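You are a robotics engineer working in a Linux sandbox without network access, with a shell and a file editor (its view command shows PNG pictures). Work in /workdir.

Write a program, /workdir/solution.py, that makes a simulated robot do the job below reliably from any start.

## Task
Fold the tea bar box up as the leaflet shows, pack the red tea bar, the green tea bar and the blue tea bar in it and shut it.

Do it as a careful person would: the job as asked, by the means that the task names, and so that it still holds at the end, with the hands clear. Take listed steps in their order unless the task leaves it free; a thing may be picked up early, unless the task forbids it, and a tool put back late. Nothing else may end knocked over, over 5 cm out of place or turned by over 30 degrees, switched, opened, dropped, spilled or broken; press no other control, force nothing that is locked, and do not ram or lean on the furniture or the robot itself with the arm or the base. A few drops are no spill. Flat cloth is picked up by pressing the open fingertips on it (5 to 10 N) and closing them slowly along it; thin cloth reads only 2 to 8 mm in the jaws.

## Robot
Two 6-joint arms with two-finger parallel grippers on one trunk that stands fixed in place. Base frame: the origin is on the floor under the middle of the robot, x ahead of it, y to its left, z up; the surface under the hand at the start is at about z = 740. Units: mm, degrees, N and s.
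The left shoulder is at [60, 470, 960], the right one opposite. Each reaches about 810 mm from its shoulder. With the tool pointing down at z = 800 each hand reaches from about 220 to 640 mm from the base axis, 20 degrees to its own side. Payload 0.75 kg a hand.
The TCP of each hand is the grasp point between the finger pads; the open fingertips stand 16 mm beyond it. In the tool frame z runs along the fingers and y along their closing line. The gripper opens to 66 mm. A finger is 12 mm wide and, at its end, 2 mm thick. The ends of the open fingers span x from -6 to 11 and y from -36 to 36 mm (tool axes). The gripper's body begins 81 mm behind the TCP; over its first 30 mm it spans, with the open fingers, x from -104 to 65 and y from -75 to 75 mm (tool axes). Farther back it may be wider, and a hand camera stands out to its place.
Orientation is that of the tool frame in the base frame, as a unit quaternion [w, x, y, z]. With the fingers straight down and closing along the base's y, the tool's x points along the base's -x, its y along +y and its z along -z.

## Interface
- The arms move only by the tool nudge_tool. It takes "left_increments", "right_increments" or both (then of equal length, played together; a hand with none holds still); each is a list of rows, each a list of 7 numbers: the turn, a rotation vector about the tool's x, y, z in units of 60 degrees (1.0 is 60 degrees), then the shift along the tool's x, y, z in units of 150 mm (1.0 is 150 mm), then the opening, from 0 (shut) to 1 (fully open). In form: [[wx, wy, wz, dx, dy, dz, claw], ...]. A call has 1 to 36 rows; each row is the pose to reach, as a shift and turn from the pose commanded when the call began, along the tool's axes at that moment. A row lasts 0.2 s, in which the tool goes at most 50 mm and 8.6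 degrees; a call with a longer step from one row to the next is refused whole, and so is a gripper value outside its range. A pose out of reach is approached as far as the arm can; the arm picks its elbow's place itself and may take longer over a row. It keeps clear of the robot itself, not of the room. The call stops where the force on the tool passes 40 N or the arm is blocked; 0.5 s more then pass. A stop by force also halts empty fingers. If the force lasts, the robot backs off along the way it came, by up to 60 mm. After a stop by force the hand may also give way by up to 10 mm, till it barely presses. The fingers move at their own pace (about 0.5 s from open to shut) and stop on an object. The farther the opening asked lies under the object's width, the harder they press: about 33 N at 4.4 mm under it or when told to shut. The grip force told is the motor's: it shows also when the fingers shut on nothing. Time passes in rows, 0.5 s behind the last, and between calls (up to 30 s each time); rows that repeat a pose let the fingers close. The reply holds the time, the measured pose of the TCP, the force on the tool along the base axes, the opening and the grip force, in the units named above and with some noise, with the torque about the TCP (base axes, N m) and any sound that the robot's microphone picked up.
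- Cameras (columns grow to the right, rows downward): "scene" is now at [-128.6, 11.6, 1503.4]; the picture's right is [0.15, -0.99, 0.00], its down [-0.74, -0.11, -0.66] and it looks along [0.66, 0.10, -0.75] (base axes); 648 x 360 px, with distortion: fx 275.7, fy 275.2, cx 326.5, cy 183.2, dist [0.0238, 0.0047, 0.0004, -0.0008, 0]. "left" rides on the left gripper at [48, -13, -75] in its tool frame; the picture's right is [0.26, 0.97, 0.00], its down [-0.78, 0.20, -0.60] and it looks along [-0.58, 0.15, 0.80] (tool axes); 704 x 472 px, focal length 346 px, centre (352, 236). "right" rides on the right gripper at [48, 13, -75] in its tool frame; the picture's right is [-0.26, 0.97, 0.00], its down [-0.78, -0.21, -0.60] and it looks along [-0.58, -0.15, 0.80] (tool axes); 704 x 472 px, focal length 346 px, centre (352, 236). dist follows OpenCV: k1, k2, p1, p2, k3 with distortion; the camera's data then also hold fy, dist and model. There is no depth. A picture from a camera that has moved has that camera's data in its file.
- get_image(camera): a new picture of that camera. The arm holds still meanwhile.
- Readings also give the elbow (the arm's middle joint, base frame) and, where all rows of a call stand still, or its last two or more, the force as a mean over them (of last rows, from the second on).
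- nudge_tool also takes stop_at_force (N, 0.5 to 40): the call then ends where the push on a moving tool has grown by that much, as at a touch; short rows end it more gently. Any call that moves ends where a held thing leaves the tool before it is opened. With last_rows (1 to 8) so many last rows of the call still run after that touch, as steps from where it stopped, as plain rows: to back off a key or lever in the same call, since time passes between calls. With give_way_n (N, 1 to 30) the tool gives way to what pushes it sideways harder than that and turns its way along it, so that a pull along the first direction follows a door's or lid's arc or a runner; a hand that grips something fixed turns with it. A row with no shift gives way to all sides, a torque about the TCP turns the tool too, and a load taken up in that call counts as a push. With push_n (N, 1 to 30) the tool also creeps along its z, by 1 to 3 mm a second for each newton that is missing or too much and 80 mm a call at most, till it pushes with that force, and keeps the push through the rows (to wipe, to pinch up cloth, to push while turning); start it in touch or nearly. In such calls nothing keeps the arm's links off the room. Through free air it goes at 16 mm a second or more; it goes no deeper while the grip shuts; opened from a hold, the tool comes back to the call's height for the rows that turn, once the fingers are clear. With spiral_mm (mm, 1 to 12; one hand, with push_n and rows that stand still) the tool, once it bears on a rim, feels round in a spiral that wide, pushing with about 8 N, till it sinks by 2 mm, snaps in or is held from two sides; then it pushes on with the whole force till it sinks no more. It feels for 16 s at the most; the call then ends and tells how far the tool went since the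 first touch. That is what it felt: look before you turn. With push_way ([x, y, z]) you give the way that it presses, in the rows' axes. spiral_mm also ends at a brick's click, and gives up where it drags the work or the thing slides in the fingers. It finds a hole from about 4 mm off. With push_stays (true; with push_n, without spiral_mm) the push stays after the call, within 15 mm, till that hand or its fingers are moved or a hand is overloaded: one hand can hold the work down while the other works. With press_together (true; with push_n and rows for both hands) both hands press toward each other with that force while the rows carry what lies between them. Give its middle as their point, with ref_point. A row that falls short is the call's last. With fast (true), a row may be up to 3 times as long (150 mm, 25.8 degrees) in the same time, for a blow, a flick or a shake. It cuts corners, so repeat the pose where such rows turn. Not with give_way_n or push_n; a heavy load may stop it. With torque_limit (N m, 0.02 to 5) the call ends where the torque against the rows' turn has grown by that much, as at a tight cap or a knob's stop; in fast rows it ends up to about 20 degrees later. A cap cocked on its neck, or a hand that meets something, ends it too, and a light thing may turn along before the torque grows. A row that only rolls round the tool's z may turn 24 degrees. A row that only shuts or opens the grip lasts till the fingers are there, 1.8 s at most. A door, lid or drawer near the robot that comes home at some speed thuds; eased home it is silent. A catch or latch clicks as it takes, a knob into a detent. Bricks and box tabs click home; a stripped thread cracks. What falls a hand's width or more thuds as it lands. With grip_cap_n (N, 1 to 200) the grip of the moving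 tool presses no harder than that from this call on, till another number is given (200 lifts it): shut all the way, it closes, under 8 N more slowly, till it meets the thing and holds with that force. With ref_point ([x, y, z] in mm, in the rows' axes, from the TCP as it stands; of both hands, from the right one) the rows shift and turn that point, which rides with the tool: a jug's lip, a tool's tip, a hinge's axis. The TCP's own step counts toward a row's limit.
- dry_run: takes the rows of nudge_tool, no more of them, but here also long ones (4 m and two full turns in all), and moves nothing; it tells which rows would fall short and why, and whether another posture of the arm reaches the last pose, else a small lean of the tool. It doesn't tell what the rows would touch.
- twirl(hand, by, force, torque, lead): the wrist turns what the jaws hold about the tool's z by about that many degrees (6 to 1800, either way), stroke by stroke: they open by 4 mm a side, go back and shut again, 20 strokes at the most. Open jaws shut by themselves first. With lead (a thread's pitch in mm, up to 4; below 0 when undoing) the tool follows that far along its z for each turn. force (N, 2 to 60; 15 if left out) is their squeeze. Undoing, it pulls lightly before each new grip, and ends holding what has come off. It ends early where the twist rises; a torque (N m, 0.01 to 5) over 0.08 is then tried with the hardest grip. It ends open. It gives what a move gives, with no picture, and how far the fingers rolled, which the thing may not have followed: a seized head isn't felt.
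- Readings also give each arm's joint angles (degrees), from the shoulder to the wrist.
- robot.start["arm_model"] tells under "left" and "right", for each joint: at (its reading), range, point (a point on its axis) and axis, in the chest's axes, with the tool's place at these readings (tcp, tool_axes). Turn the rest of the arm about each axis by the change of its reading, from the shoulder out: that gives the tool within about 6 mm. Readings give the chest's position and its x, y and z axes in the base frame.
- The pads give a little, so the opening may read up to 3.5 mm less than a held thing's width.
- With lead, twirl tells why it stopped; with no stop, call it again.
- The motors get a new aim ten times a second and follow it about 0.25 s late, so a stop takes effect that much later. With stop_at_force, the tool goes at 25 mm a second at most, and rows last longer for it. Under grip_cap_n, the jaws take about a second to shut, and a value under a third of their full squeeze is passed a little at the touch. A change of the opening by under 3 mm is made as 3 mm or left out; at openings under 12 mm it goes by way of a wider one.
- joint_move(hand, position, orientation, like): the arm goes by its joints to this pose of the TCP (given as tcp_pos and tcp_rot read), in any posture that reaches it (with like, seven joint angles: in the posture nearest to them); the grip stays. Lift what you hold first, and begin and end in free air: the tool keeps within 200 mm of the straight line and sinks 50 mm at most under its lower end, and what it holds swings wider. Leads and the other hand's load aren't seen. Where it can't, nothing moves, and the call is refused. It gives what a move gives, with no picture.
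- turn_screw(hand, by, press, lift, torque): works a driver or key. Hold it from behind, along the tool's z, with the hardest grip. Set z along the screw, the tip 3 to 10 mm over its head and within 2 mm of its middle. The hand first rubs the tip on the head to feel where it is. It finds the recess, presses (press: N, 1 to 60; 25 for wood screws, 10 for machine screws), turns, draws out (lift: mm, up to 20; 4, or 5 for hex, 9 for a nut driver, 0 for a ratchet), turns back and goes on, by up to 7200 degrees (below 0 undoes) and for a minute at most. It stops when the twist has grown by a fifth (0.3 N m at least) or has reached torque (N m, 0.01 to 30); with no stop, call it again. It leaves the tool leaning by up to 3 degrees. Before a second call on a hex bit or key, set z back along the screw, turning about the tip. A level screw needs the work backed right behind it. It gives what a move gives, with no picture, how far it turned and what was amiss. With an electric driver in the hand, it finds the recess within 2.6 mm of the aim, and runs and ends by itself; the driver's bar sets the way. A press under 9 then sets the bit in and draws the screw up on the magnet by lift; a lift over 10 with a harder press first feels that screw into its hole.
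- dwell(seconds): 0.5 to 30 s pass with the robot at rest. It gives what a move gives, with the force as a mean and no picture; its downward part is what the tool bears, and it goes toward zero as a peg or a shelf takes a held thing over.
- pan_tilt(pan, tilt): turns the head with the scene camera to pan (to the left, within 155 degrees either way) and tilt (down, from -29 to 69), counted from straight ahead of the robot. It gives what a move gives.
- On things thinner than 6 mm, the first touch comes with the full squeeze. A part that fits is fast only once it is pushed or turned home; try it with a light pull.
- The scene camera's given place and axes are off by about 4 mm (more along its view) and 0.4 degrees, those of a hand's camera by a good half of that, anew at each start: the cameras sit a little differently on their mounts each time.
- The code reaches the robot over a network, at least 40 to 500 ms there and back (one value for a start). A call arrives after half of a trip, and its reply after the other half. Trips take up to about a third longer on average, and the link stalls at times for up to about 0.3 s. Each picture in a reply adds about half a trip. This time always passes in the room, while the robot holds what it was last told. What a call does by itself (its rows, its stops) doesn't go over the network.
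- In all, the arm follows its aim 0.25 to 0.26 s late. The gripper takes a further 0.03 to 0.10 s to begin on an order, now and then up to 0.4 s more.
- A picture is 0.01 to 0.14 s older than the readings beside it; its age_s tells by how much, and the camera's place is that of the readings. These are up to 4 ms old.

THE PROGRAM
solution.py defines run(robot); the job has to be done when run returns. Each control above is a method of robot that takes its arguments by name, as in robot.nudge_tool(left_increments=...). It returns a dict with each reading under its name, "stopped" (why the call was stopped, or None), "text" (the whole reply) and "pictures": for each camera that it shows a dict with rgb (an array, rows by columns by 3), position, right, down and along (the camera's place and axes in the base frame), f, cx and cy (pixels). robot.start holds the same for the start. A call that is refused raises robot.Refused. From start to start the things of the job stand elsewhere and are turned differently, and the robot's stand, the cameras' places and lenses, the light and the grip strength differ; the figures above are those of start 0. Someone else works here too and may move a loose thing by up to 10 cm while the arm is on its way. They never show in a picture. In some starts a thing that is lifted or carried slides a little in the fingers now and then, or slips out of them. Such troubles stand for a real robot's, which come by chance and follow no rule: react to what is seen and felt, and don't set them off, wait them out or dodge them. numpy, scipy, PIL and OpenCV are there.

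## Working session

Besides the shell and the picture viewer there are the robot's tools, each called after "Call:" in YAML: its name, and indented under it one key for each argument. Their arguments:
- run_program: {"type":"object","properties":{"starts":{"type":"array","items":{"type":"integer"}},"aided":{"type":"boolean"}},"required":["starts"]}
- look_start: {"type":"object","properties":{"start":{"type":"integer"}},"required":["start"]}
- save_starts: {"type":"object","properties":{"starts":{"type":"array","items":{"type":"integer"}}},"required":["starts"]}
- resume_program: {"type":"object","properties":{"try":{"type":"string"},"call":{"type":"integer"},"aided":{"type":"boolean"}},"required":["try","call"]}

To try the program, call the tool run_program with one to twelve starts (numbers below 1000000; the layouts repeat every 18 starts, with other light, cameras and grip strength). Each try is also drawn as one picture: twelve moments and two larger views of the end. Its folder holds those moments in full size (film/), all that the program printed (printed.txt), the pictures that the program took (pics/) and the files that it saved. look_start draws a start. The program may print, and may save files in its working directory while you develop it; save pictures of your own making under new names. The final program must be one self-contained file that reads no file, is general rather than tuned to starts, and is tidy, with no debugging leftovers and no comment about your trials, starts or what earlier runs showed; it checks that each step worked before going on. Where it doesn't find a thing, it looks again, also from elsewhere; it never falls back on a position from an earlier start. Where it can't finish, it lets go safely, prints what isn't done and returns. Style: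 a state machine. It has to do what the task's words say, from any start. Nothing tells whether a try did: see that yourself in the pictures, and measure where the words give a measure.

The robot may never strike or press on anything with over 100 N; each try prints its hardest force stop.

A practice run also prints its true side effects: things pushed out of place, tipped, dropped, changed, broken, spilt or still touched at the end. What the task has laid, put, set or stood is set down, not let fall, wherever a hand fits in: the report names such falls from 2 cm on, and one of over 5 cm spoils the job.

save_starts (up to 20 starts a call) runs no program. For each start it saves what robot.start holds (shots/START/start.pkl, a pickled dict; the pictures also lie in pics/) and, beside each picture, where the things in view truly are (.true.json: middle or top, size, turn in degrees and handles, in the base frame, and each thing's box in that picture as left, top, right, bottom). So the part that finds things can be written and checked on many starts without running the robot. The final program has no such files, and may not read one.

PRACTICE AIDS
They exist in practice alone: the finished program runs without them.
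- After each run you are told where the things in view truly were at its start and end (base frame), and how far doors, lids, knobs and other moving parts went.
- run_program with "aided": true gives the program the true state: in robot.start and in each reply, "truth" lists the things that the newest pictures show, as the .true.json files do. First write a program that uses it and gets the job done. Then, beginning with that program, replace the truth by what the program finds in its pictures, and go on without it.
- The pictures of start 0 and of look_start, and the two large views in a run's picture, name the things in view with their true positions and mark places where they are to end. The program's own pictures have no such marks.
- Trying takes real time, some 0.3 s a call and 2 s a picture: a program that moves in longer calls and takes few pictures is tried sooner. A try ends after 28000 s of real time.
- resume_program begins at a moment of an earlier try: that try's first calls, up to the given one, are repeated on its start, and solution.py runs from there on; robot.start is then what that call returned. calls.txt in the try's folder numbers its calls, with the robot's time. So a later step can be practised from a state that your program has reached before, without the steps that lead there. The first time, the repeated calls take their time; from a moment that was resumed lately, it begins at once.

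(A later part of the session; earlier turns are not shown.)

Call:
run_program:
  starts: [216,218,225,227,229,230,231,233,217,220,222,226]
  aided: true

```text
start 216: the program ran to its end; ended at 999 s after 594 calls; force stops 0; side effects: none; picture: runs/073_start216/film.png
truly, at the start (base frame, mm): tea bar box middle [400.0, 58.0, 741.0], turned -9.0 degrees; tea bar middle [568.0, -317.0, 749.0], turned 29.0 degrees; tea bar box inside top [400.0, 60.0, 743.0], turned -9.0 degrees; tea bar middle [413.0, -242.0, 749.0], turned 169.0 degrees; tea bar middle [632.0, -202.0, 749.0], turned -165.0 degrees; tea bar box left side middle [292.0, 74.0, 741.0], turned to 0.0 degrees (shut 90.0, open 0.0); tea bar box left front ear middle [278.0, -21.0, 741.0], turned to -0.0 degrees (shut 90.0, open 0.0); tea bar box front wall middle [386.0, -35.0, 741.0], turned to -0.0 degrees (shut 90.0, open 0.0); tea bar box left back ear middle [306.0, 167.0, 741.0], turned to 0.0 degrees (shut 90.0, open 0.0); tea bar box wall top middle [382.0, -61.0, 741.0], turned to -0.0 degrees (shut 90.0, open 0.0); tea bar box inner wall middle [378.0, -86.0, 741.0], turned to 0.0 degrees (shut 90.0, open 0.0); tea bar box back wall middle [414.0, 151.0, 741.0], turned to -0.0 degrees (shut 90.0, open 0.0); tea bar box left lid wing middle [330.0, 257.0, 741.0], turned to 0.0 degrees (shut 90.0, open 0.0); tea bar box right side middle [508.0, 42.0, 741.0], turned to 0.0 degrees (shut 90.0, open 0.0); tea bar box right front ear middle [493.0, -54.0, 741.0], turned to -0.0 degrees (shut 90.0, open 0.0); tea bar box lid middle [428.0, 239.0, 741.0], turned to -0.0 degrees (shut 90.0, open 0.0)
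truly, at the end (base frame, mm): tea bar box lid flap middle [410.0, -164.0, 801.0], turned to -6.0 degrees (shut 90.0, open 0.0); tea bar box lid middle [424.0, -81.0, 792.0], turned to 87.3 degrees (shut 90.0, open 0.0); tea bar box back wall middle [434.0, -16.0, 764.0], turned to 87.8 degrees (shut 90.0, open 0.0); tea bar box right lid wing middle [504.0, -99.0, 775.0], turned to 88.7 degrees (shut 90.0, open 0.0); tea bar box left lid wing middle [342.0, -72.0, 775.0], turned to 88.6 degrees (shut 90.0, open 0.0); tea bar box left side middle [337.0, -74.0, 764.0], turned to 90.8 degrees (shut 90.0, open 0.0); leaflet middle [837.0, 53.0, 873.0], turned -81.0 degrees
truly, parts that move: tea bar box left side turns from 90 (shut) to 0 (open) degrees: 0 at the start, 0 to 154.7 on the way, 90.8 at the end; tea bar box left front ear turns from 90 (shut) to 0 (open) degrees: -0 at the start, -54.6 to 154.6 on the way, 89.6 at the end; tea bar box front wall turns from 90 (shut) to 0 (open) degrees: -0 at the start, -0.1 to 93.2 on the way, 89.4 at the end; tea bar box left back ear turns from 90 (shut) to 0 (open) degrees: 0 at the start, -54.6 to 172 on the way, 89.4 at the end; tea bar box wall top turns from 90 (shut) to 0 (open) degrees: -0 at the start, -0.1 to 97.5 on the way, 81.8 at the end; tea bar box inner wall turns from 90 (shut) to 0 (open) degrees: 0 at the start, 0 to 108.7 on the way, 97.2 at the end; tea bar box back wall turns from 90 (shut) to 0 (open) degrees: -0 at the start, -0.1 to 90.8 on the way, 87.8 at the end; tea bar box left lid wing turns from 90 (shut) to 0 (open) degrees: 0 at the start, 0 to 172 on the way, 88.6 at the end
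sides: the finger slips off the near side's edge
shut: the lid has not stayed shut
shut: the lid has not stayed shut
shut: the lid has not stayed shut
shut: the lid has not stayed shut
The box is folded, packed and shut.

start 218: the program ran to its end; ended at 720 s after 425 calls; force stops 0; side effects: none; picture: runs/073_start218/film.png
truly, at the start (base frame, mm): tea bar box middle [389.0, 95.0, 741.0], turned -15.0 degrees; tea bar middle [337.0, -179.0, 749.0], turned 78.0 degrees; tea bar box inside top [389.0, 97.0, 743.0], turned -15.0 degrees; tea bar middle [648.0, -231.0, 749.0], turned -93.0 degrees; tea bar middle [455.0, -183.0, 749.0], turned 139.0 degrees; tea bar box left side middle [283.0, 123.0, 741.0], turned to 0.0 degrees (shut 90.0, open 0.0); tea bar box left back ear middle [308.0, 214.0, 741.0], turned to 0.0 degrees (shut 90.0, open 0.0); tea bar box back wall middle [413.0, 186.0, 741.0], turned to -0.0 degrees (shut 90.0, open 0.0); tea bar box left front ear middle [258.0, 30.0, 741.0], turned to -0.0 degrees (shut 90.0, open 0.0); tea bar box front wall middle [364.0, 4.0, 741.0], turned to -0.0 degrees (shut 90.0, open 0.0); tea bar box wall top middle [358.0, -21.0, 741.0], turned to -0.0 degrees (shut 90.0, open 0.0); tea bar box inner wall middle [351.0, -46.0, 741.0], turned to 0.0 degrees (shut 90.0, open 0.0); tea bar box right side middle [494.0, 67.0, 741.0], turned to 0.0 degrees (shut 90.0, open 0.0); tea bar box left lid wing middle [341.0, 300.0, 741.0], turned to 0.0 degrees (shut 90.0, open 0.0); tea bar box lid middle [436.0, 272.0, 741.0], turned to -0.0 degrees (shut 90.0, open 0.0); tea bar box right back ear middle [518.0, 157.0, 741.0], turned to 0.0 degrees (shut 90.0, open 0.0)
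truly, at the end (base frame, mm): tea bar box inside top [377.0, -53.0, 743.0], turned -2.0 degrees; tea bar box wall top middle [375.0, -123.0, 787.0], turned to 80.5 degrees (shut 90.0, open 0.0); tea bar box inner wall middle [375.0, -119.0, 765.0], turned to 98.5 degrees (shut 90.0, open 0.0); tea bar box lid flap middle [375.0, -115.0, 762.0], turned to 84.3 degrees (shut 90.0, open 0.0); tea bar box back wall middle [379.0, 18.0, 764.0], turned to 87.5 degrees (shut 90.0, open 0.0); tea bar box lid middle [377.0, -48.0, 783.0], turned to 95.3 degrees (shut 90.0, open 0.0); tea bar box left side middle [290.0, -52.0, 764.0], turned to 89.7 degrees (shut 90.0, open 0.0); tea bar box right side middle [463.0, -57.0, 764.0], turned to 89.9 degrees (shut 90.0, open 0.0); tea bar box right lid wing middle [460.0, -52.0, 766.0], turned to 87.7 degrees (shut 90.0, open 0.0); leaflet middle [775.0, 182.0, 873.0], turned -77.0 degrees
truly, parts that move: tea bar box left side turns from 90 (shut) to 0 (open) degrees: 0 at the start, 0 to 160 on the way, 89.7 at the end; tea bar box left back ear turns from 90 (shut) to 0 (open) degrees: 0 at the start, -73.6 to 172 on the way, 90.4 at the end; tea bar box back wall turns from 90 (shut) to 0 (open) degrees: -0 at the start, -0.1 to 90.9 on the way, 87.5 at the end; tea bar box left front ear turns from 90 (shut) to 0 (open) degrees: -0 at the start, -73.6 to 153.7 on the way, 89.6 at the end; tea bar box front wall turns from 90 (shut) to 0 (open) degrees: -0 at the start, -0.1 to 92.3 on the way, 89.4 at the end; tea bar box wall top turns from 90 (shut) to 0 (open) degrees: -0 at the start, -0.2 to 97.6 on the way, 80.5 at the end; tea bar box inner wall turns from 90 (shut) to 0 (open) degrees: 0 at the start, 0 to 109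 on the way, 98.5 at the end; tea bar box right side turns from 90 (shut) to 0 (open) degrees: 0 at the start, 0 to 160.1 on the way, 89.9 at the end
The box is folded, packed and shut.

start 225: the program ran to its end; ended at 696 s after 434 calls; force stops 1, the hardest at 40 N; side effects: none; picture: runs/073_start225/film.png
truly, at the start (base frame, mm): tea bar box middle [405.0, 156.0, 741.0], turned -2.0 degrees; tea bar middle [278.0, -90.0, 749.0], turned 161.0 degrees; tea bar box inside top [405.0, 157.0, 743.0], turned -2.0 degrees; tea bar middle [435.0, -117.0, 749.0], turned -131.0 degrees; tea bar middle [584.0, -169.0, 749.0], turned 65.0 degrees; tea bar box back wall middle [408.0, 250.0, 741.0], turned to -0.0 degrees (shut 90.0, open 0.0); tea bar box left side middle [296.0, 159.0, 741.0], turned to 0.0 degrees (shut 90.0, open 0.0); tea bar box left back ear middle [299.0, 252.0, 741.0], turned to 0.0 degrees (shut 90.0, open 0.0); tea bar box front wall middle [403.0, 61.0, 741.0], turned to -0.0 degrees (shut 90.0, open 0.0); tea bar box left front ear middle [294.0, 62.0, 741.0], turned to -0.0 degrees (shut 90.0, open 0.0); tea bar box right side middle [514.0, 153.0, 741.0], turned to 0.0 degrees (shut 90.0, open 0.0); tea bar box wall top middle [402.0, 35.0, 741.0], turned to -0.0 degrees (shut 90.0, open 0.0); tea bar box right back ear middle [517.0, 246.0, 741.0], turned to 0.0 degrees (shut 90.0, open 0.0); tea bar box lid middle [410.0, 339.0, 741.0], turned to -0.0 degrees (shut 90.0, open 0.0); tea bar box left lid wing middle [312.0, 344.0, 741.0], turned to 0.0 degrees (shut 90.0, open 0.0); tea bar box inner wall middle [401.0, 10.0, 741.0], turned to 0.0 degrees (shut 90.0, open 0.0)
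truly, at the end (base frame, mm): tea bar box inside top [383.0, -50.0, 743.0], turned 0.0 degrees; tea bar box wall top middle [383.0, -120.0, 787.0], turned to 89.1 degrees (shut 90.0, open 0.0); tea bar box front wall middle [383.0, -123.0, 764.0], turned to 89.3 degrees (shut 90.0, open 0.0); tea bar box inner wall middle [383.0, -116.0, 764.0], turned to 90.0 degrees (shut 90.0, open 0.0); tea bar box lid flap middle [383.0, -112.0, 762.0], turned to 84.2 degrees (shut 90.0, open 0.0); tea bar box back wall middle [383.0, 21.0, 764.0], turned to 87.5 degrees (shut 90.0, open 0.0); tea bar box lid middle [383.0, -44.0, 783.0], turned to 95.4 degrees (shut 90.0, open 0.0); tea bar box right side middle [470.0, -52.0, 764.0], turned to 89.7 degrees (shut 90.0, open 0.0); tea bar box left side middle [297.0, -51.0, 764.0], turned to 89.7 degrees (shut 90.0, open 0.0); tea bar box right lid wing middle [465.0, -47.0, 766.0], turned to 91.7 degrees (shut 90.0, open 0.0); leaflet middle [713.0, 281.0, 873.0], turned -94.0 degrees
truly, parts that move: tea bar box back wall turns from 90 (shut) to 0 (open) degrees: -0 at the start, -1.2 to 90.6 on the way, 87.5 at the end; tea bar box left side turns from 90 (shut) to 0 (open) degrees: 0 at the start, 0 to 155.6 on the way, 89.7 at the end; tea bar box left back ear turns from 90 (shut) to 0 (open) degrees: 0 at the start, -57.3 to 172 on the way, 91.5 at the end; tea bar box front wall turns from 90 (shut) to 0 (open) degrees: -0 at the start, -0.1 to 92.5 on the way, 89.3 at the end; tea bar box left front ear turns from 90 (shut) to 0 (open) degrees: -0 at the start, -57.3 to 156.1 on the way, 89.6 at the end; tea bar box right side turns from 90 (shut) to 0 (open) degrees: 0 at the start, 0 to 159.3 on the way, 89.7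 at the end; tea bar box wall top turns from 90 (shut) to 0 (open) degrees: -0 at the start, -0 to 97.8 on the way, 89.1 at the end; tea bar box right back ear turns from 90 (shut) to 0 (open) degrees: 0 at the start, -71.2 to 172 on the way, 91.4 at the end
front_wall: stopped in row 2 (right hand): the force on the tool passed its limit at 40 N (the readings are from after the stop); the commanded pose is now the measured one
The blue bar has slipped out of the jaws.
The box is folded, packed and shut.

start 227: the program ran to its end; ended at 824 s after 425 calls; force stops 0; side effects: none; picture: runs/073_start227/film.png
truly, at the start (base frame, mm): tea bar box middle [436.0, 105.0, 741.0], turned -10.0 degrees; tea bar middle [316.0, -96.0, 749.0], turned 118.0 degrees; tea bar box inside top [436.0, 107.0, 743.0], turned -10.0 degrees; tea bar middle [429.0, -189.0, 749.0], turned 53.0 degrees; tea bar middle [632.0, -119.0, 749.0], turned 150.0 degrees; tea bar box inner wall middle [410.0, -38.0, 741.0], turned to 0.0 degrees (shut 90.0, open 0.0); tea bar box wall top middle [414.0, -13.0, 741.0], turned to -0.0 degrees (shut 90.0, open 0.0); tea bar box left side middle [329.0, 125.0, 741.0], turned to 0.0 degrees (shut 90.0, open 0.0); tea bar box left back ear middle [346.0, 217.0, 741.0], turned to 0.0 degrees (shut 90.0, open 0.0); tea bar box front wall middle [419.0, 12.0, 741.0], turned to -0.0 degrees (shut 90.0, open 0.0); tea bar box left front ear middle [311.0, 30.0, 741.0], turned to -0.0 degrees (shut 90.0, open 0.0); tea bar box right front ear middle [526.0, -10.0, 741.0], turned to -0.0 degrees (shut 90.0, open 0.0); tea bar box back wall middle [453.0, 198.0, 741.0], turned to -0.0 degrees (shut 90.0, open 0.0); tea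 bar box left lid wing middle [373.0, 306.0, 741.0], turned to 0.0 degrees (shut 90.0, open 0.0); tea bar box lid middle [469.0, 285.0, 741.0], turned to 0.0 degrees (shut 90.0, open 0.0); tea bar box right side middle [543.0, 85.0, 741.0], turned to 0.0 degrees (shut 90.0, open 0.0)
truly, at the end (base frame, mm): tea bar box inside top [387.0, -51.0, 743.0], turned 0.0 degrees; tea bar box wall top middle [387.0, -121.0, 787.0], turned to 80.6 degrees (shut 90.0, open 0.0); tea bar box front wall middle [387.0, -124.0, 764.0], turned to 89.4 degrees (shut 90.0, open 0.0); tea bar box inner wall middle [387.0, -117.0, 765.0], turned to 98.4 degrees (shut 90.0, open 0.0); tea bar box lid flap middle [387.0, -113.0, 762.0], turned to 84.3 degrees (shut 90.0, open 0.0); tea bar box back wall middle [386.0, 20.0, 764.0], turned to 87.5 degrees (shut 90.0, open 0.0); tea bar box lid middle [387.0, -45.0, 783.0], turned to 95.3 degrees (shut 90.0, open 0.0); tea bar box left side middle [301.0, -53.0, 764.0], turned to 91.4 degrees (shut 90.0, open 0.0); tea bar box right side middle [473.0, -52.0, 764.0], turned to 91.5 degrees (shut 90.0, open 0.0); tea bar box right lid wing middle [469.0, -47.0, 766.0], turned to 88.7 degrees (shut 90.0, open 0.0); leaflet middle [804.0, 190.0, 873.0], turned -97.0 degrees
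truly, parts that move: tea bar box inner wall turns from 90 (shut) to 0 (open) degrees: 0 at the start, 0 to 110 on the way, 98.4 at the end; tea bar box wall top turns from 90 (shut) to 0 (open) degrees: -0 at the start, -0.2 to 98.5 on the way, 80.6 at the end; tea bar box left side turns from 90 (shut) to 0 (open) degrees: 0 at the start, 0 to 160.4 on the way, 91.4 at the end; tea bar box left back ear turns from 90 (shut) to 0 (open) degrees: 0 at the start, -76.5 to 172 on the way, 90.7 at the end; tea bar box front wall turns from 90 (shut) to 0 (open) degrees: -0 at the start, -0.1 to 91 on the way, 89.4 at the end; tea bar box left front ear turns from 90 (shut) to 0 (open) degrees: -0 at the start, -76.5 to 152.1 on the way, 89.6 at the end; tea bar box right front ear turns from 90 (shut) to 0 (open) degrees: -0 at the start, -36 to 154.8 on the way, 88.8 at the end; tea bar box back wall turns from 90 (shut) to 0 (open) degrees: -0 at the start, -0.1 to 91 on the way, 87.5 at the end
sliding the green bar: the right hand did not touch down where it should
The box is folded, packed and shut.

start 229: the program ran to its end; ended at 791 s after 482 calls; force stops 0; side effects: none; picture: runs/073_start229/film.png
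truly, at the start (base frame, mm): tea bar box middle [267.0, 55.0, 741.0], turned 34.0 degrees; tea bar middle [339.0, -284.0, 749.0], turned 172.0 degrees; tea bar box inside top [266.0, 57.0, 743.0], turned 34.0 degrees; tea bar middle [337.0, -198.0, 749.0], turned -144.0 degrees; tea bar middle [488.0, -203.0, 749.0], turned 143.0 degrees; tea bar box front wall middle [319.0, -23.0, 741.0], turned to -0.0 degrees (shut 90.0, open 0.0); tea bar box wall top middle [334.0, -45.0, 741.0], turned to -0.0 degrees (shut 90.0, open 0.0); tea bar box right side middle [358.0, 116.0, 741.0], turned to 0.0 degrees (shut 90.0, open 0.0); tea bar box inner wall middle [348.0, -66.0, 741.0], turned to 0.0 degrees (shut 90.0, open 0.0); tea bar box right front ear middle [411.0, 35.0, 741.0], turned to -0.0 degrees (shut 90.0, open 0.0); tea bar box back wall middle [215.0, 134.0, 741.0], turned to -0.0 degrees (shut 90.0, open 0.0); tea bar box left front ear middle [230.0, -86.0, 741.0], turned to -0.0 degrees (shut 90.0, open 0.0); tea bar box right back ear middle [306.0, 194.0, 741.0], turned to 0.0 degrees (shut 90.0, open 0.0); tea bar box lid middle [165.0, 208.0, 741.0], turned to -0.0 degrees (shut 90.0, open 0.0); tea bar box right lid wing middle [246.0, 265.0, 741.0], turned to 0.0 degrees (shut 90.0, open 0.0); seconds bin middle [730.0, -310.0, 770.0], turned -93.0 degrees
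truly, at the end (base frame, mm): tea bar box inside top [373.0, -47.0, 743.0], turned -1.0 degrees; tea bar box wall top middle [371.0, -117.0, 787.0], turned to 87.8 degrees (shut 90.0, open 0.0); tea bar box front wall middle [371.0, -120.0, 764.0], turned to 89.3 degrees (shut 90.0, open 0.0); tea bar box inner wall middle [371.0, -113.0, 765.0], turned to 91.3 degrees (shut 90.0, open 0.0); tea bar box lid flap middle [371.0, -109.0, 762.0], turned to 84.4 degrees (shut 90.0, open 0.0); leaflet middle [618.0, 199.0, 873.0], turned -97.0 degrees; tea bar box back wall middle [374.0, 24.0, 764.0], turned to 87.6 degrees (shut 90.0, open 0.0); tea bar box lid middle [373.0, -42.0, 783.0], turned to 95.3 degrees (shut 90.0, open 0.0); tea bar box left side middle [286.0, -47.0, 764.0], turned to 89.6 degrees (shut 90.0, open 0.0); tea bar box right side middle [459.0, -51.0, 764.0], turned to 89.6 degrees (shut 90.0, open 0.0); tea bar box right lid wing middle [455.0, -45.0, 766.0], turned to 87.6 degrees (shut 90.0, open 0.0); seconds bin middle [730.0, -310.0, 770.0], turned -93.0 degrees
truly, parts that move: tea bar box front wall turns from 90 (shut) to 0 (open) degrees: -0 at the start, -0.1 to 92.6 on the way, 89.3 at the end; tea bar box wall top turns from 90 (shut) to 0 (open) degrees: -0 at the start, -0 to 97.6 on the way, 87.8 at the end; tea bar box right side turns from 90 (shut) to 0 (open) degrees: 0 at the start, 0 to 155.5 on the way, 89.6 at the end; tea bar box inner wall turns from 90 (shut) to 0 (open) degrees: 0 at the start, 0 to 108.7 on the way, 91.3 at the end; tea bar box right front ear turns from 90 (shut) to 0 (open) degrees: -0 at the start, -33.4 to 151.6 on the way, 88.1 at the end; tea bar box back wall turns from 90 (shut) to 0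 (open) degrees: -0 at the start, -3.2 to 90.7 on the way, 87.6 at the end; tea bar box left front ear turns from 90 (shut) to 0 (open) degrees: -0 at the start, -73.4 to 155.2 on the way, 89.6 at the end; tea bar box right back ear turns from 90 (shut) to 0 (open) degrees: 0 at the start, -57.7 to 172 on the way, 93.6 at the end
The box is folded, packed and shut.

start 230: the program ran to its end; ended at 976 s after 571 calls; force stops 0; side effects: none; picture: runs/073_start230/film.png
truly, at the start (base frame, mm): tea bar box middle [354.0, 104.0, 741.0], turned 27.0 degrees; tea bar middle [329.0, -138.0, 749.0], turned 1.0 degrees; tea bar box inside top [353.0, 106.0, 743.0], turned 27.0 degrees; tea bar middle [535.0, -184.0, 749.0], turned 46.0 degrees; tea bar middle [506.0, -79.0, 749.0], turned 65.0 degrees; tea bar box left side middle [256.0, 55.0, 741.0], turned to 0.0 degrees (shut 90.0, open 0.0); tea bar box left back ear middle [214.0, 139.0, 741.0], turned to 0.0 degrees (shut 90.0, open 0.0); tea bar box back wall middle [311.0, 189.0, 741.0], turned to -0.0 degrees (shut 90.0, open 0.0); tea bar box left front ear middle [300.0, -31.0, 741.0], turned to -0.0 degrees (shut 90.0, open 0.0); tea bar box front wall middle [396.0, 20.0, 741.0], turned to -0.0 degrees (shut 90.0, open 0.0); tea bar box wall top middle [408.0, -3.0, 741.0], turned to -0.0 degrees (shut 90.0, open 0.0); tea bar box inner wall middle [419.0, -26.0, 741.0], turned to 0.0 degrees (shut 90.0, open 0.0); tea bar box lid middle [271.0, 268.0, 741.0], turned to -0.0 degrees (shut 90.0, open 0.0); tea bar box right side middle [451.0, 154.0, 741.0], turned to 0.0 degrees (shut 90.0, open 0.0); tea bar box right back ear middle [409.0, 237.0, 741.0], turned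 to 0.0 degrees (shut 90.0, open 0.0); tea bar box right front ear middle [495.0, 67.0, 741.0], turned to -0.0 degrees (shut 90.0, open 0.0)
truly, at the end (base frame, mm): tea bar box middle [420.0, -168.0, 741.0], turned -8.0 degrees; tea bar middle [372.0, -161.0, 752.0], turned -99.0 degrees; tea bar box inside top [420.0, -166.0, 743.0], turned -8.0 degrees; tea bar middle [472.0, -175.0, 752.0], turned -100.0 degrees; tea bar middle [419.0, -169.0, 752.0], turned -99.0 degrees; tea bar box wall top middle [411.0, -236.0, 786.0], turned to 93.5 degrees (shut 90.0, open 0.0); tea bar box inner wall middle [412.0, -232.0, 764.0], turned to 85.6 degrees (shut 90.0, open 0.0); tea bar box lid flap middle [427.0, -115.0, 921.0], turned to -5.8 degrees (shut 90.0, open 0.0); tea bar box left side middle [335.0, -156.0, 764.0], turned to 91.7 degrees (shut 90.0, open 0.0); tea bar box left lid wing middle [347.0, -97.0, 838.0], turned to 90.5 degrees (shut 90.0, open 0.0); tea bar box lid middle [430.0, -91.0, 840.0], turned to 56.1 degrees (shut 90.0, open 0.0); tea bar box right side middle [506.0, -179.0, 764.0], turned to 89.5 degrees (shut 90.0, open 0.0); tea bar box right lid wing middle [512.0, -118.0, 838.0], turned to 81.1 degrees (shut 90.0, open 0.0); tea bar box back wall middle [431.0, -83.0, 759.0], turned to 52.4 degrees (shut 90.0, open 0.0)
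truly, parts that move: tea bar box left side turns from 90 (shut) to 0 (open) degrees: 0 at the start, 0 to 160.2 on the way, 91.7 at the end; tea bar box left back ear turns from 90 (shut) to 0 (open) degrees: 0 at the start, -75.9 to 172 on the way, 89.2 at the end; tea bar box back wall turns from 90 (shut) to 0 (open) degrees: -0 at the start, -0.1 to 90.6 on the way, 52.4 at the end; tea bar box left front ear turns from 90 (shut) to 0 (open) degrees: -0 at the start, -76 to 152.6 on the way, 89.6 at the end; tea bar box front wall turns from 90 (shut) to 0 (open) degrees: -0 at the start, -0 to 92.2 on the way, 89.4 at the end; tea bar box wall top turns from 90 (shut) to 0 (open) degrees: -0 at the start, -0.1 to 98.6 on the way, 93.5 at the end; tea bar box inner wall turns from 90 (shut) to 0 (open) degrees: 0 at the start, 0 to 109.7 on the way, 85.6 at the end; tea bar box lid turns from 90 (shut) to 0 (open) degrees: -0 at the start, -0.3 to 93.4 on the way, 56.1 at the end
The blue bar has slipped out of the jaws.
shut: the lid has not stayed shut
shut: the lid has not stayed shut
shut: the lid has not stayed shut
shut: the lid has not stayed shut
shut: the lid has not stayed shut
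shut: the left hand can't reach [427. -49. 801.]
Not done: shut and what follows.

start 231: the program ran to its end; ended at 849 s after 431 calls; force stops 0; side effects: none; picture: runs/073_start231/film.png
truly, at the start (base frame, mm): tea bar box middle [292.0, 172.0, 741.0], turned 2.0 degrees; tea bar middle [337.0, -61.0, 749.0], turned 142.0 degrees; tea bar box inside top [292.0, 174.0, 743.0], turned 2.0 degrees; tea bar middle [454.0, -193.0, 749.0], turned 106.0 degrees; tea bar middle [504.0, -83.0, 749.0], turned 124.0 degrees; tea bar box right side middle [401.0, 176.0, 741.0], turned to 0.0 degrees (shut 90.0, open 0.0); tea bar box right back ear middle [398.0, 270.0, 741.0], turned to 0.0 degrees (shut 90.0, open 0.0); tea bar box back wall middle [289.0, 266.0, 741.0], turned to -0.0 degrees (shut 90.0, open 0.0); tea bar box right front ear middle [405.0, 79.0, 741.0], turned to -0.0 degrees (shut 90.0, open 0.0); tea bar box front wall middle [295.0, 78.0, 741.0], turned to -0.0 degrees (shut 90.0, open 0.0); tea bar box right lid wing middle [384.0, 362.0, 741.0], turned to 0.0 degrees (shut 90.0, open 0.0); tea bar box wall top middle [296.0, 52.0, 741.0], turned to -0.0 degrees (shut 90.0, open 0.0); tea bar box lid middle [285.0, 355.0, 741.0], turned to -0.0 degrees (shut 90.0, open 0.0); tea bar box inner wall middle [297.0, 27.0, 741.0], turned to 0.0 degrees (shut 90.0, open 0.0); tea bar box lid flap middle [282.0, 440.0, 741.0], turned to 0.0 degrees (shut 90.0, open 0.0); leaflet middle [727.0, 208.0, 873.0], turned -86.0 degrees
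truly, at the end (base frame, mm): tea bar box inside top [384.0, -58.0, 743.0], turned 2.0 degrees; tea bar box wall top middle [386.0, -128.0, 787.0], turned to 82.1 degrees (shut 90.0, open 0.0); tea bar box front wall middle [386.0, -132.0, 764.0], turned to 89.4 degrees (shut 90.0, open 0.0); tea bar box inner wall middle [386.0, -125.0, 765.0], turned to 96.9 degrees (shut 90.0, open 0.0); tea bar box lid flap middle [386.0, -120.0, 762.0], turned to 84.1 degrees (shut 90.0, open 0.0); tea bar box back wall middle [382.0, 13.0, 764.0], turned to 87.4 degrees (shut 90.0, open 0.0); tea bar box lid middle [384.0, -53.0, 783.0], turned to 95.4 degrees (shut 90.0, open 0.0); tea bar box left side middle [297.0, -62.0, 764.0], turned to 90.1 degrees (shut 90.0, open 0.0); tea bar box right side middle [470.0, -58.0, 764.0], turned to 90.2 degrees (shut 90.0, open 0.0); tea bar box right lid wing middle [465.0, -53.0, 766.0], turned to 91.5 degrees (shut 90.0, open 0.0); leaflet middle [727.0, 208.0, 873.0], turned -86.0 degrees; seconds bin middle [780.0, -210.0, 770.0], turned -93.0 degrees
truly, parts that move: tea bar box right side turns from 90 (shut) to 0 (open) degrees: 0 at the start, 0 to 160 on the way, 90.2 at the end; tea bar box right back ear turns from 90 (shut) to 0 (open) degrees: 0 at the start, -75 to 172 on the way, 92 at the end; tea bar box back wall turns from 90 (shut) to 0 (open) degrees: -0 at the start, -0.3 to 90.6 on the way, 87.4 at the end; tea bar box right front ear turns from 90 (shut) to 0 (open) degrees: -0 at the start, -36.6 to 152.5 on the way, 88.6 at the end; tea bar box front wall turns from 90 (shut) to 0 (open) degrees: -0 at the start, -0 to 91 on the way, 89.4 at the end; tea bar box right lid wing turns from 90 (shut) to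 0 (open) degrees: 0 at the start, 0 to 172 on the way, 91.5 at the end; tea bar box wall top turns from 90 (shut) to 0 (open) degrees: -0 at the start, -0.1 to 97.5 on the way, 82.1 at the end; tea bar box lid turns from 90 (shut) to 0 (open) degrees: -0 at the start, -0.3 to 95.4 on the way, 95.4 at the end
sliding the red bar: the right hand did not touch down where it should
The box is folded, packed and shut.

start 233: the program ran to its end; ended at 838 s after 508 calls; force stops 1, the hardest at 48 N; side effects: none; picture: runs/073_start233/film.png
truly, at the start (base frame, mm): tea bar box middle [327.0, 184.0, 741.0], turned 22.0 degrees; tea bar middle [378.0, -71.0, 749.0], turned 102.0 degrees; tea bar box inside top [326.0, 185.0, 743.0], turned 22.0 degrees; tea bar middle [474.0, -131.0, 749.0], turned 55.0 degrees; tea bar middle [587.0, -91.0, 749.0], turned -147.0 degrees; tea bar box right side middle [428.0, 225.0, 741.0], turned to 0.0 degrees (shut 90.0, open 0.0); tea bar box back wall middle [292.0, 271.0, 741.0], turned to -0.0 degrees (shut 90.0, open 0.0); tea bar box right back ear middle [393.0, 311.0, 741.0], turned to 0.0 degrees (shut 90.0, open 0.0); tea bar box front wall middle [362.0, 96.0, 741.0], turned to -0.0 degrees (shut 90.0, open 0.0); tea bar box right front ear middle [464.0, 135.0, 741.0], turned to -0.0 degrees (shut 90.0, open 0.0); tea bar box wall top middle [371.0, 72.0, 741.0], turned to -0.0 degrees (shut 90.0, open 0.0); tea bar box left side middle [225.0, 143.0, 741.0], turned to 0.0 degrees (shut 90.0, open 0.0); tea bar box inner wall middle [381.0, 49.0, 741.0], turned to -0.0 degrees (shut 90.0, open 0.0); tea bar box lid middle [258.0, 354.0, 741.0], turned to -0.0 degrees (shut 90.0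, open 0.0); tea bar box right lid wing middle [349.0, 393.0, 741.0], turned to 0.0 degrees (shut 90.0, open 0.0); tea bar box left front ear middle [262.0, 54.0, 741.0], turned to -0.0 degrees (shut 90.0, open 0.0)
truly, at the end (base frame, mm): tea bar box inside top [385.0, -57.0, 743.0], turned 0.0 degrees; tea bar box wall top middle [385.0, -127.0, 787.0], turned to 82.7 degrees (shut 90.0, open 0.0); tea bar box front wall middle [385.0, -130.0, 764.0], turned to 89.5 degrees (shut 90.0, open 0.0); tea bar box inner wall middle [385.0, -124.0, 765.0], turned to 97.8 degrees (shut 90.0, open 0.0); tea bar box back wall middle [385.0, 14.0, 764.0], turned to 87.5 degrees (shut 90.0, open 0.0); tea bar box lid middle [385.0, -52.0, 784.0], turned to 94.8 degrees (shut 90.0, open 0.0); tea bar box left side middle [298.0, -58.0, 764.0], turned to 89.6 degrees (shut 90.0, open 0.0); tea bar box right side middle [472.0, -59.0, 764.0], turned to 89.6 degrees (shut 90.0, open 0.0); tea bar box right lid wing middle [468.0, -54.0, 767.0], turned to 87.6 degrees (shut 90.0, open 0.0); leaflet middle [700.0, 237.0, 873.0], turned -101.0 degrees
truly, parts that move: tea bar box right side turns from 90 (shut) to 0 (open) degrees: 0 at the start, 0 to 158.9 on the way, 89.6 at the end; tea bar box back wall turns from 90 (shut) to 0 (open) degrees: -0 at the start, -0.1 to 90.7 on the way, 87.5 at the end; tea bar box right back ear turns from 90 (shut) to 0 (open) degrees: 0 at the start, -69.9 to 172 on the way, 88.8 at the end; tea bar box front wall turns from 90 (shut) to 0 (open) degrees: -0 at the start, -0 to 92.7 on the way, 89.5 at the end; tea bar box right front ear turns from 90 (shut) to 0 (open) degrees: -0 at the start, -34.3 to 151.9 on the way, 94.2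 at the end; tea bar box wall top turns from 90 (shut) to 0 (open) degrees: -0 at the start, -0.2 to 98.3 on the way, 82.7 at the end; tea bar box left side turns from 90 (shut) to 0 (open) degrees: 0 at the start, 0 to 157.5 on the way, 89.6 at the end; tea bar box inner wall turns from 90 (shut) to 0 (open) degrees: -0 at the start, -0 to 108.9 on the way, 97.8 at the end
front_wall: stopped in row 4 (right hand): the force on the tool passed its limit at 48 N (the readings are from after the stop); the commanded pose is now the measured one
shut: the lid has not stayed shut
The box is folded, packed and shut.

start 217: the program ran to its end; ended at 712 s after 408 calls; force stops 0; side effects: none; picture: runs/073_start217/film.png
truly, at the start (base frame, mm): tea bar box middle [388.0, 113.0, 741.0], turned 14.0 degrees; tea bar middle [267.0, -215.0, 749.0], turned -123.0 degrees; tea bar box inside top [388.0, 114.0, 743.0], turned 14.0 degrees; tea bar middle [510.0, -282.0, 749.0], turned 6.0 degrees; tea bar middle [485.0, -170.0, 749.0], turned 144.0 degrees; tea bar box left side middle [282.0, 86.0, 741.0], turned to 0.0 degrees (shut 90.0, open 0.0); tea bar box back wall middle [366.0, 204.0, 741.0], turned to -0.0 degrees (shut 90.0, open 0.0); tea bar box left back ear middle [260.0, 177.0, 741.0], turned to 0.0 degrees (shut 90.0, open 0.0); tea bar box front wall middle [411.0, 21.0, 741.0], turned to -0.0 degrees (shut 90.0, open 0.0); tea bar box left front ear middle [306.0, -7.0, 741.0], turned to -0.0 degrees (shut 90.0, open 0.0); tea bar box wall top middle [418.0, -4.0, 741.0], turned to -0.0 degrees (shut 90.0, open 0.0); tea bar box right side middle [494.0, 139.0, 741.0], turned to 0.0 degrees (shut 90.0, open 0.0);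 tea bar box lid middle [344.0, 291.0, 741.0], turned to -0.0 degrees (shut 90.0, open 0.0); tea bar box left lid wing middle [247.0, 269.0, 741.0], turned to 0.0 degrees (shut 90.0, open 0.0); tea bar box right back ear middle [471.0, 230.0, 741.0], turned to 0.0 degrees (shut 90.0, open 0.0); tea bar box inner wall middle [424.0, -28.0, 741.0], turned to 0.0 degrees (shut 90.0, open 0.0)
truly, at the end (base frame, mm): tea bar box wall top middle [388.0, -126.0, 787.0], turned to 79.5 degrees (shut 90.0, open 0.0); tea bar box lid flap middle [388.0, -117.0, 780.0], turned to 90.2 degrees (shut 90.0, open 0.0); tea bar box inner wall middle [388.0, -122.0, 766.0], turned to 99.4 degrees (shut 90.0, open 0.0); tea bar box lid middle [387.0, -49.0, 792.0], turned to 87.9 degrees (shut 90.0, open 0.0); tea bar box back wall middle [385.0, 16.0, 764.0], turned to 87.0 degrees (shut 90.0, open 0.0); tea bar box left lid wing middle [305.0, -56.0, 776.0], turned to 89.9 degrees (shut 90.0, open 0.0); tea bar box right lid wing middle [469.0, -52.0, 776.0], turned to 88.0 degrees (shut 90.0, open 0.0); tea bar box left side middle [300.0, -59.0, 764.0], turned to 89.2 degrees (shut 90.0, open 0.0); tea bar box right side middle [474.0, -55.0, 764.0], turned to 88.7 degrees (shut 90.0, open 0.0); leaflet middle [702.0, 49.0, 873.0], turned -85.0 degrees
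truly, parts that move: tea bar box left side turns from 90 (shut) to 0 (open) degrees: 0 at the start, 0 to 160 on the way, 89.2 at the end; tea bar box back wall turns from 90 (shut) to 0 (open) degrees: -0 at the start, -0.2 to 90.9 on the way, 87 at the end; tea bar box left back ear turns from 90 (shut) to 0 (open) degrees: 0 at the start, -75.3 to 172 on the way, 98.3 at the end; tea bar box front wall turns from 90 (shut) to 0 (open) degrees: -0 at the start, -0.1 to 91.4 on the way, 89.4 at the end; tea bar box left front ear turns from 90 (shut) to 0 (open) degrees: -0 at the start, -75.4 to 156.1 on the way, 89.6 at the end; tea bar box wall top turns from 90 (shut) to 0 (open) degrees: -0 at the start, -0.1 to 98 on the way, 79.5 at the end; tea bar box right side turns from 90 (shut) to 0 (open) degrees: 0 at the start, 0 to 153.9 on the way, 88.7 at the end; tea bar box lid turns from 90 (shut) to 0 (open) degrees: -0 at the start, -0.1 to 87.9 on the way, 87.9 at the end
The blue bar has slipped out of the jaws.
The box is folded, packed and shut.

start 220: the program ran to its end; ended at 790 s after 440 calls; force stops 1, the hardest at 40 N; side effects: none; picture: runs/073_start220/film.png
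truly, at the start (base frame, mm): tea bar box middle [404.0, 11.0, 741.0], turned -6.0 degrees; tea bar middle [405.0, -271.0, 749.0], turned 91.0 degrees; tea bar box inside top [405.0, 13.0, 743.0], turned -6.0 degrees; tea bar middle [597.0, -99.0, 749.0], turned -78.0 degrees; tea bar middle [518.0, -218.0, 749.0], turned -51.0 degrees; tea bar box left back ear middle [305.0, 115.0, 741.0], turned to 0.0 degrees (shut 90.0, open 0.0); tea bar box left side middle [296.0, 22.0, 741.0], turned to 0.0 degrees (shut 90.0, open 0.0); tea bar box back wall middle [414.0, 105.0, 741.0], turned to -0.0 degrees (shut 90.0, open 0.0); tea bar box left lid wing middle [325.0, 206.0, 741.0], turned to 0.0 degrees (shut 90.0, open 0.0); tea bar box lid middle [423.0, 193.0, 741.0], turned to -0.0 degrees (shut 90.0, open 0.0); tea bar box left front ear middle [286.0, -74.0, 741.0], turned to -0.0 degrees (shut 90.0, open 0.0); tea bar box front wall middle [395.0, -83.0, 741.0], turned to -0.0 degrees (shut 90.0, open 0.0); tea bar box right back ear middle [522.0, 93.0, 741.0], turned to 0.0 degrees (shut 90.0, open 0.0); tea bar box right side middle [513.0, 0.0, 741.0], turned to 0.0 degrees (shut 90.0, open 0.0); tea bar box wall top middle [393.0, -109.0, 741.0], turned to -0.0 degrees (shut 90.0, open 0.0); tea bar box right lid wing middle [521.0, 186.0, 741.0], turned to 0.0 degrees (shut 90.0, open 0.0)
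truly, at the end (base frame, mm): tea bar box inside top [392.0, -60.0, 743.0], turned 2.0 degrees; tea bar box wall top middle [395.0, -130.0, 787.0], turned to 82.0 degrees (shut 90.0, open 0.0); tea bar box front wall middle [395.0, -133.0, 764.0], turned to 89.4 degrees (shut 90.0, open 0.0); tea bar box inner wall middle [394.0, -126.0, 765.0], turned to 97.0 degrees (shut 90.0, open 0.0); tea bar box lid flap middle [394.0, -122.0, 762.0], turned to 84.2 degrees (shut 90.0, open 0.0); tea bar box back wall middle [390.0, 11.0, 764.0], turned to 87.4 degrees (shut 90.0, open 0.0); tea bar box lid middle [392.0, -55.0, 783.0], turned to 95.4 degrees (shut 90.0, open 0.0); tea bar box left side middle [306.0, -64.0, 764.0], turned to 89.7 degrees (shut 90.0, open 0.0); tea bar box right side middle [479.0, -59.0, 764.0], turned to 90.2 degrees (shut 90.0, open 0.0); tea bar box right lid wing middle [474.0, -54.0, 766.0], turned to 92.2 degrees (shut 90.0, open 0.0); leaflet middle [703.0, 202.0, 873.0], turned -71.0 degrees
truly, parts that move: tea bar box left back ear turns from 90 (shut) to 0 (open) degrees: 0 at the start, -61 to 172 on the way, 91.7 at the end; tea bar box left side turns from 90 (shut) to 0 (open) degrees: 0 at the start, 0 to 156.7 on the way, 89.7 at the end; tea bar box back wall turns from 90 (shut) to 0 (open) degrees: -0 at the start, -0.1 to 90.8 on the way, 87.4 at the end; tea bar box left lid wing turns from 90 (shut) to 0 (open) degrees: 0 at the start, 0 to 172 on the way, 88.6 at the end; tea bar box lid turns from 90 (shut) to 0 (open) degrees: -0 at the start, -0.2 to 95.4 on the way, 95.4 at the end; tea bar box left front ear turns from 90 (shut) to 0 (open) degrees: -0 at the start, -61.1 to 157.4 on the way, 89.6 at the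 end; tea bar box front wall turns from 90 (shut) to 0 (open) degrees: -0 at the start, -0 to 92.1 on the way, 89.4 at the end; tea bar box right back ear turns from 90 (shut) to 0 (open) degrees: 0 at the start, -72.6 to 169.6 on the way, 91.8 at the end
sides: stopped in row 8 (right hand): the force on the tool passed its limit at 40 N (the readings are from after the stop); the commanded pose is now the measured one
shut: the lid has not stayed shut
The box is folded, packed and shut.

start 222: the program ran to its end; ended at 711 s after 402 calls; force stops 0; side effects: none; picture: runs/073_start222/film.png
truly, at the start (base frame, mm): tea bar box middle [389.0, 88.0, 741.0], turned 19.0 degrees; tea bar middle [287.0, -192.0, 749.0], turned -103.0 degrees; tea bar box inside top [388.0, 89.0, 743.0], turned 19.0 degrees; tea bar middle [284.0, -327.0, 749.0], turned -90.0 degrees; tea bar middle [442.0, -125.0, 749.0], turned 21.0 degrees; tea bar box left side middle [285.0, 53.0, 741.0], turned to 0.0 degrees (shut 90.0, open 0.0); tea bar box front wall middle [419.0, -2.0, 741.0], turned to -0.0 degrees (shut 90.0, open 0.0); tea bar box left front ear middle [316.0, -39.0, 741.0], turned to -0.0 degrees (shut 90.0, open 0.0); tea bar box wall top middle [427.0, -26.0, 741.0], turned to -0.0 degrees (shut 90.0, open 0.0); tea bar box back wall middle [359.0, 177.0, 741.0], turned to -0.0 degrees (shut 90.0, open 0.0); tea bar box left back ear middle [256.0, 142.0, 741.0], turned to 0.0 degrees (shut 90.0, open 0.0); tea bar box inner wall middle [435.0, -50.0, 741.0], turned to 0.0 degrees (shut 90.0, open 0.0); tea bar box right side middle [492.0, 123.0, 741.0], turned to 0.0 degrees (shut 90.0, open 0.0); tea bar box right front ear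 middle [523.0, 31.0, 741.0], turned to -0.0 degrees (shut 90.0, open 0.0); tea bar box right back ear middle [462.0, 211.0, 741.0], turned to 0.0 degrees (shut 90.0, open 0.0); tea bar box lid middle [330.0, 262.0, 741.0], turned to -0.0 degrees (shut 90.0, open 0.0)
truly, at the end (base frame, mm): tea bar box wall top middle [383.0, -121.0, 787.0], turned to 82.1 degrees (shut 90.0, open 0.0); tea bar box inner wall middle [383.0, -118.0, 765.0], turned to 98.4 degrees (shut 90.0, open 0.0); tea bar box lid flap middle [383.0, -114.0, 763.0], turned to 82.9 degrees (shut 90.0, open 0.0); tea bar box back wall middle [381.0, 20.0, 764.0], turned to 87.3 degrees (shut 90.0, open 0.0); tea bar box lid middle [382.0, -46.0, 784.0], turned to 95.0 degrees (shut 90.0, open 0.0); tea bar box left side middle [296.0, -54.0, 764.0], turned to 90.3 degrees (shut 90.0, open 0.0); tea bar box right side middle [469.0, -52.0, 764.0], turned to 90.2 degrees (shut 90.0, open 0.0); tea bar box right lid wing middle [463.0, -47.0, 767.0], turned to 93.2 degrees (shut 90.0, open 0.0); leaflet middle [652.0, 44.0, 873.0], turned -89.0 degrees; seconds bin middle [730.0, -310.0, 770.0], turned -93.0 degrees
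truly, parts that move: tea bar box left side turns from 90 (shut) to 0 (open) degrees: 0 at the start, 0 to 160.4 on the way, 90.3 at the end; tea bar box front wall turns from 90 (shut) to 0 (open) degrees: -0 at the start, -0 to 92.4 on the way, 89.5 at the end; tea bar box left front ear turns from 90 (shut) to 0 (open) degrees: -0 at the start, -76.3 to 154.9 on the way, 89.6 at the end; tea bar box wall top turns from 90 (shut) to 0 (open) degrees: -0 at the start, -0.1 to 97.8 on the way, 82.1 at the end; tea bar box back wall turns from 90 (shut) to 0 (open) degrees: -0 at the start, -0.5 to 90.7 on the way, 87.3 at the end; tea bar box left back ear turns from 90 (shut) to 0 (open) degrees: 0 at the start, -76.2 to 172 on the way, 92.9 at the end; tea bar box inner wall turns from 90 (shut) to 0 (open) degrees: 0 at the start, 0 to 109.2 on the way, 98.4 at the end; tea bar box right side turns from 90 (shut) to 0 (open) degrees: 0 at the start, 0 to 158.9 on the way, 90.2 at the end
The box is folded, packed and shut.

start 226: the program ran to its end; ended at 708 s after 410 calls; force stops 0; side effects: none; picture: runs/073_start226/film.png
truly, at the start (base frame, mm): tea bar box middle [414.0, 146.0, 741.0], turned -15.0 degrees; tea bar middle [336.0, -201.0, 749.0], turned 80.0 degrees; tea bar box inside top [415.0, 147.0, 743.0], turned -15.0 degrees; tea bar middle [610.0, -121.0, 749.0], turned -41.0 degrees; tea bar middle [450.0, -177.0, 749.0], turned -126.0 degrees; tea bar box front wall middle [390.0, 55.0, 741.0], turned to -0.0 degrees (shut 90.0, open 0.0); tea bar box left front ear middle [284.0, 81.0, 741.0], turned to -0.0 degrees (shut 90.0, open 0.0); tea bar box wall top middle [383.0, 30.0, 741.0], turned to -0.0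 degrees (shut 90.0, open 0.0); tea bar box inner wall middle [376.0, 5.0, 741.0], turned to 0.0 degrees (shut 90.0, open 0.0); tea bar box left side middle [309.0, 174.0, 741.0], turned to 0.0 degrees (shut 90.0, open 0.0); tea bar box right front ear middle [494.0, 24.0, 741.0], turned to -0.0 degrees (shut 90.0, open 0.0); tea bar box right side middle [520.0, 117.0, 741.0], turned to 0.0 degrees (shut 90.0, open 0.0); tea bar box back wall middle [439.0, 237.0, 741.0], turned to -0.0 degrees (shut 90.0, open 0.0); tea bar box left back ear middle [334.0, 264.0, 741.0], turned to 0.0 degrees (shut 90.0, open 0.0); tea bar box right back ear middle [544.0, 208.0, 741.0], turned to 0.0 degrees (shut 90.0, open 0.0); tea bar box lid middle [462.0, 323.0, 741.0], turned to -0.0 degrees (shut 90.0, open 0.0)
truly, at the end (base frame, mm): tea bar box inside top [387.0, -51.0, 743.0], turned 2.0 degrees; tea bar box wall top middle [390.0, -121.0, 787.0], turned to 80.4 degrees (shut 90.0, open 0.0); tea bar box front wall middle [390.0, -124.0, 764.0], turned to 89.4 degrees (shut 90.0, open 0.0); tea bar box inner wall middle [390.0, -117.0, 765.0], turned to 98.5 degrees (shut 90.0, open 0.0); tea bar box lid flap middle [390.0, -113.0, 762.0], turned to 84.2 degrees (shut 90.0, open 0.0); tea bar box back wall middle [385.0, 20.0, 764.0], turned to 87.4 degrees (shut 90.0, open 0.0); tea bar box lid middle [387.0, -46.0, 783.0], turned to 95.4 degrees (shut 90.0, open 0.0); tea bar box left side middle [301.0, -56.0, 764.0], turned to 90.1 degrees (shut 90.0, open 0.0); tea bar box right side middle [474.0, -49.0, 764.0], turned to 90.3 degrees (shut 90.0, open 0.0); tea bar box right lid wing middle [469.0, -44.0, 766.0], turned to 90.1 degrees (shut 90.0, open 0.0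); leaflet middle [757.0, 206.0, 873.0], turned -75.0 degrees
truly, parts that move: tea bar box front wall turns from 90 (shut) to 0 (open) degrees: -0 at the start, -0.1 to 92.1 on the way, 89.4 at the end; tea bar box left front ear turns from 90 (shut) to 0 (open) degrees: -0 at the start, -75.9 to 154.4 on the way, 89.6 at the end; tea bar box wall top turns from 90 (shut) to 0 (open) degrees: -0 at the start, -0.2 to 97.8 on the way, 80.4 at the end; tea bar box inner wall turns from 90 (shut) to 0 (open) degrees: 0 at the start, 0 to 109.4 on the way, 98.5 at the end; tea bar box left side turns from 90 (shut) to 0 (open) degrees: 0 at the start, 0 to 160.2 on the way, 90.1 at the end; tea bar box right front ear turns from 90 (shut) to 0 (open) degrees: -0 at the start, -35.7 to 155.3 on the way, 88.6 at the end; tea bar box right side turns from 90 (shut) to 0 (open) degrees: 0 at the start, 0 to 159.9 on the way, 90.3 at the end; tea bar box back wall turns from 90 (shut) to 0 (open) degrees: -0 at the start, -0.1 to 90.7 on the way, 87.4 at the end
The box is folded, packed and shut.
```

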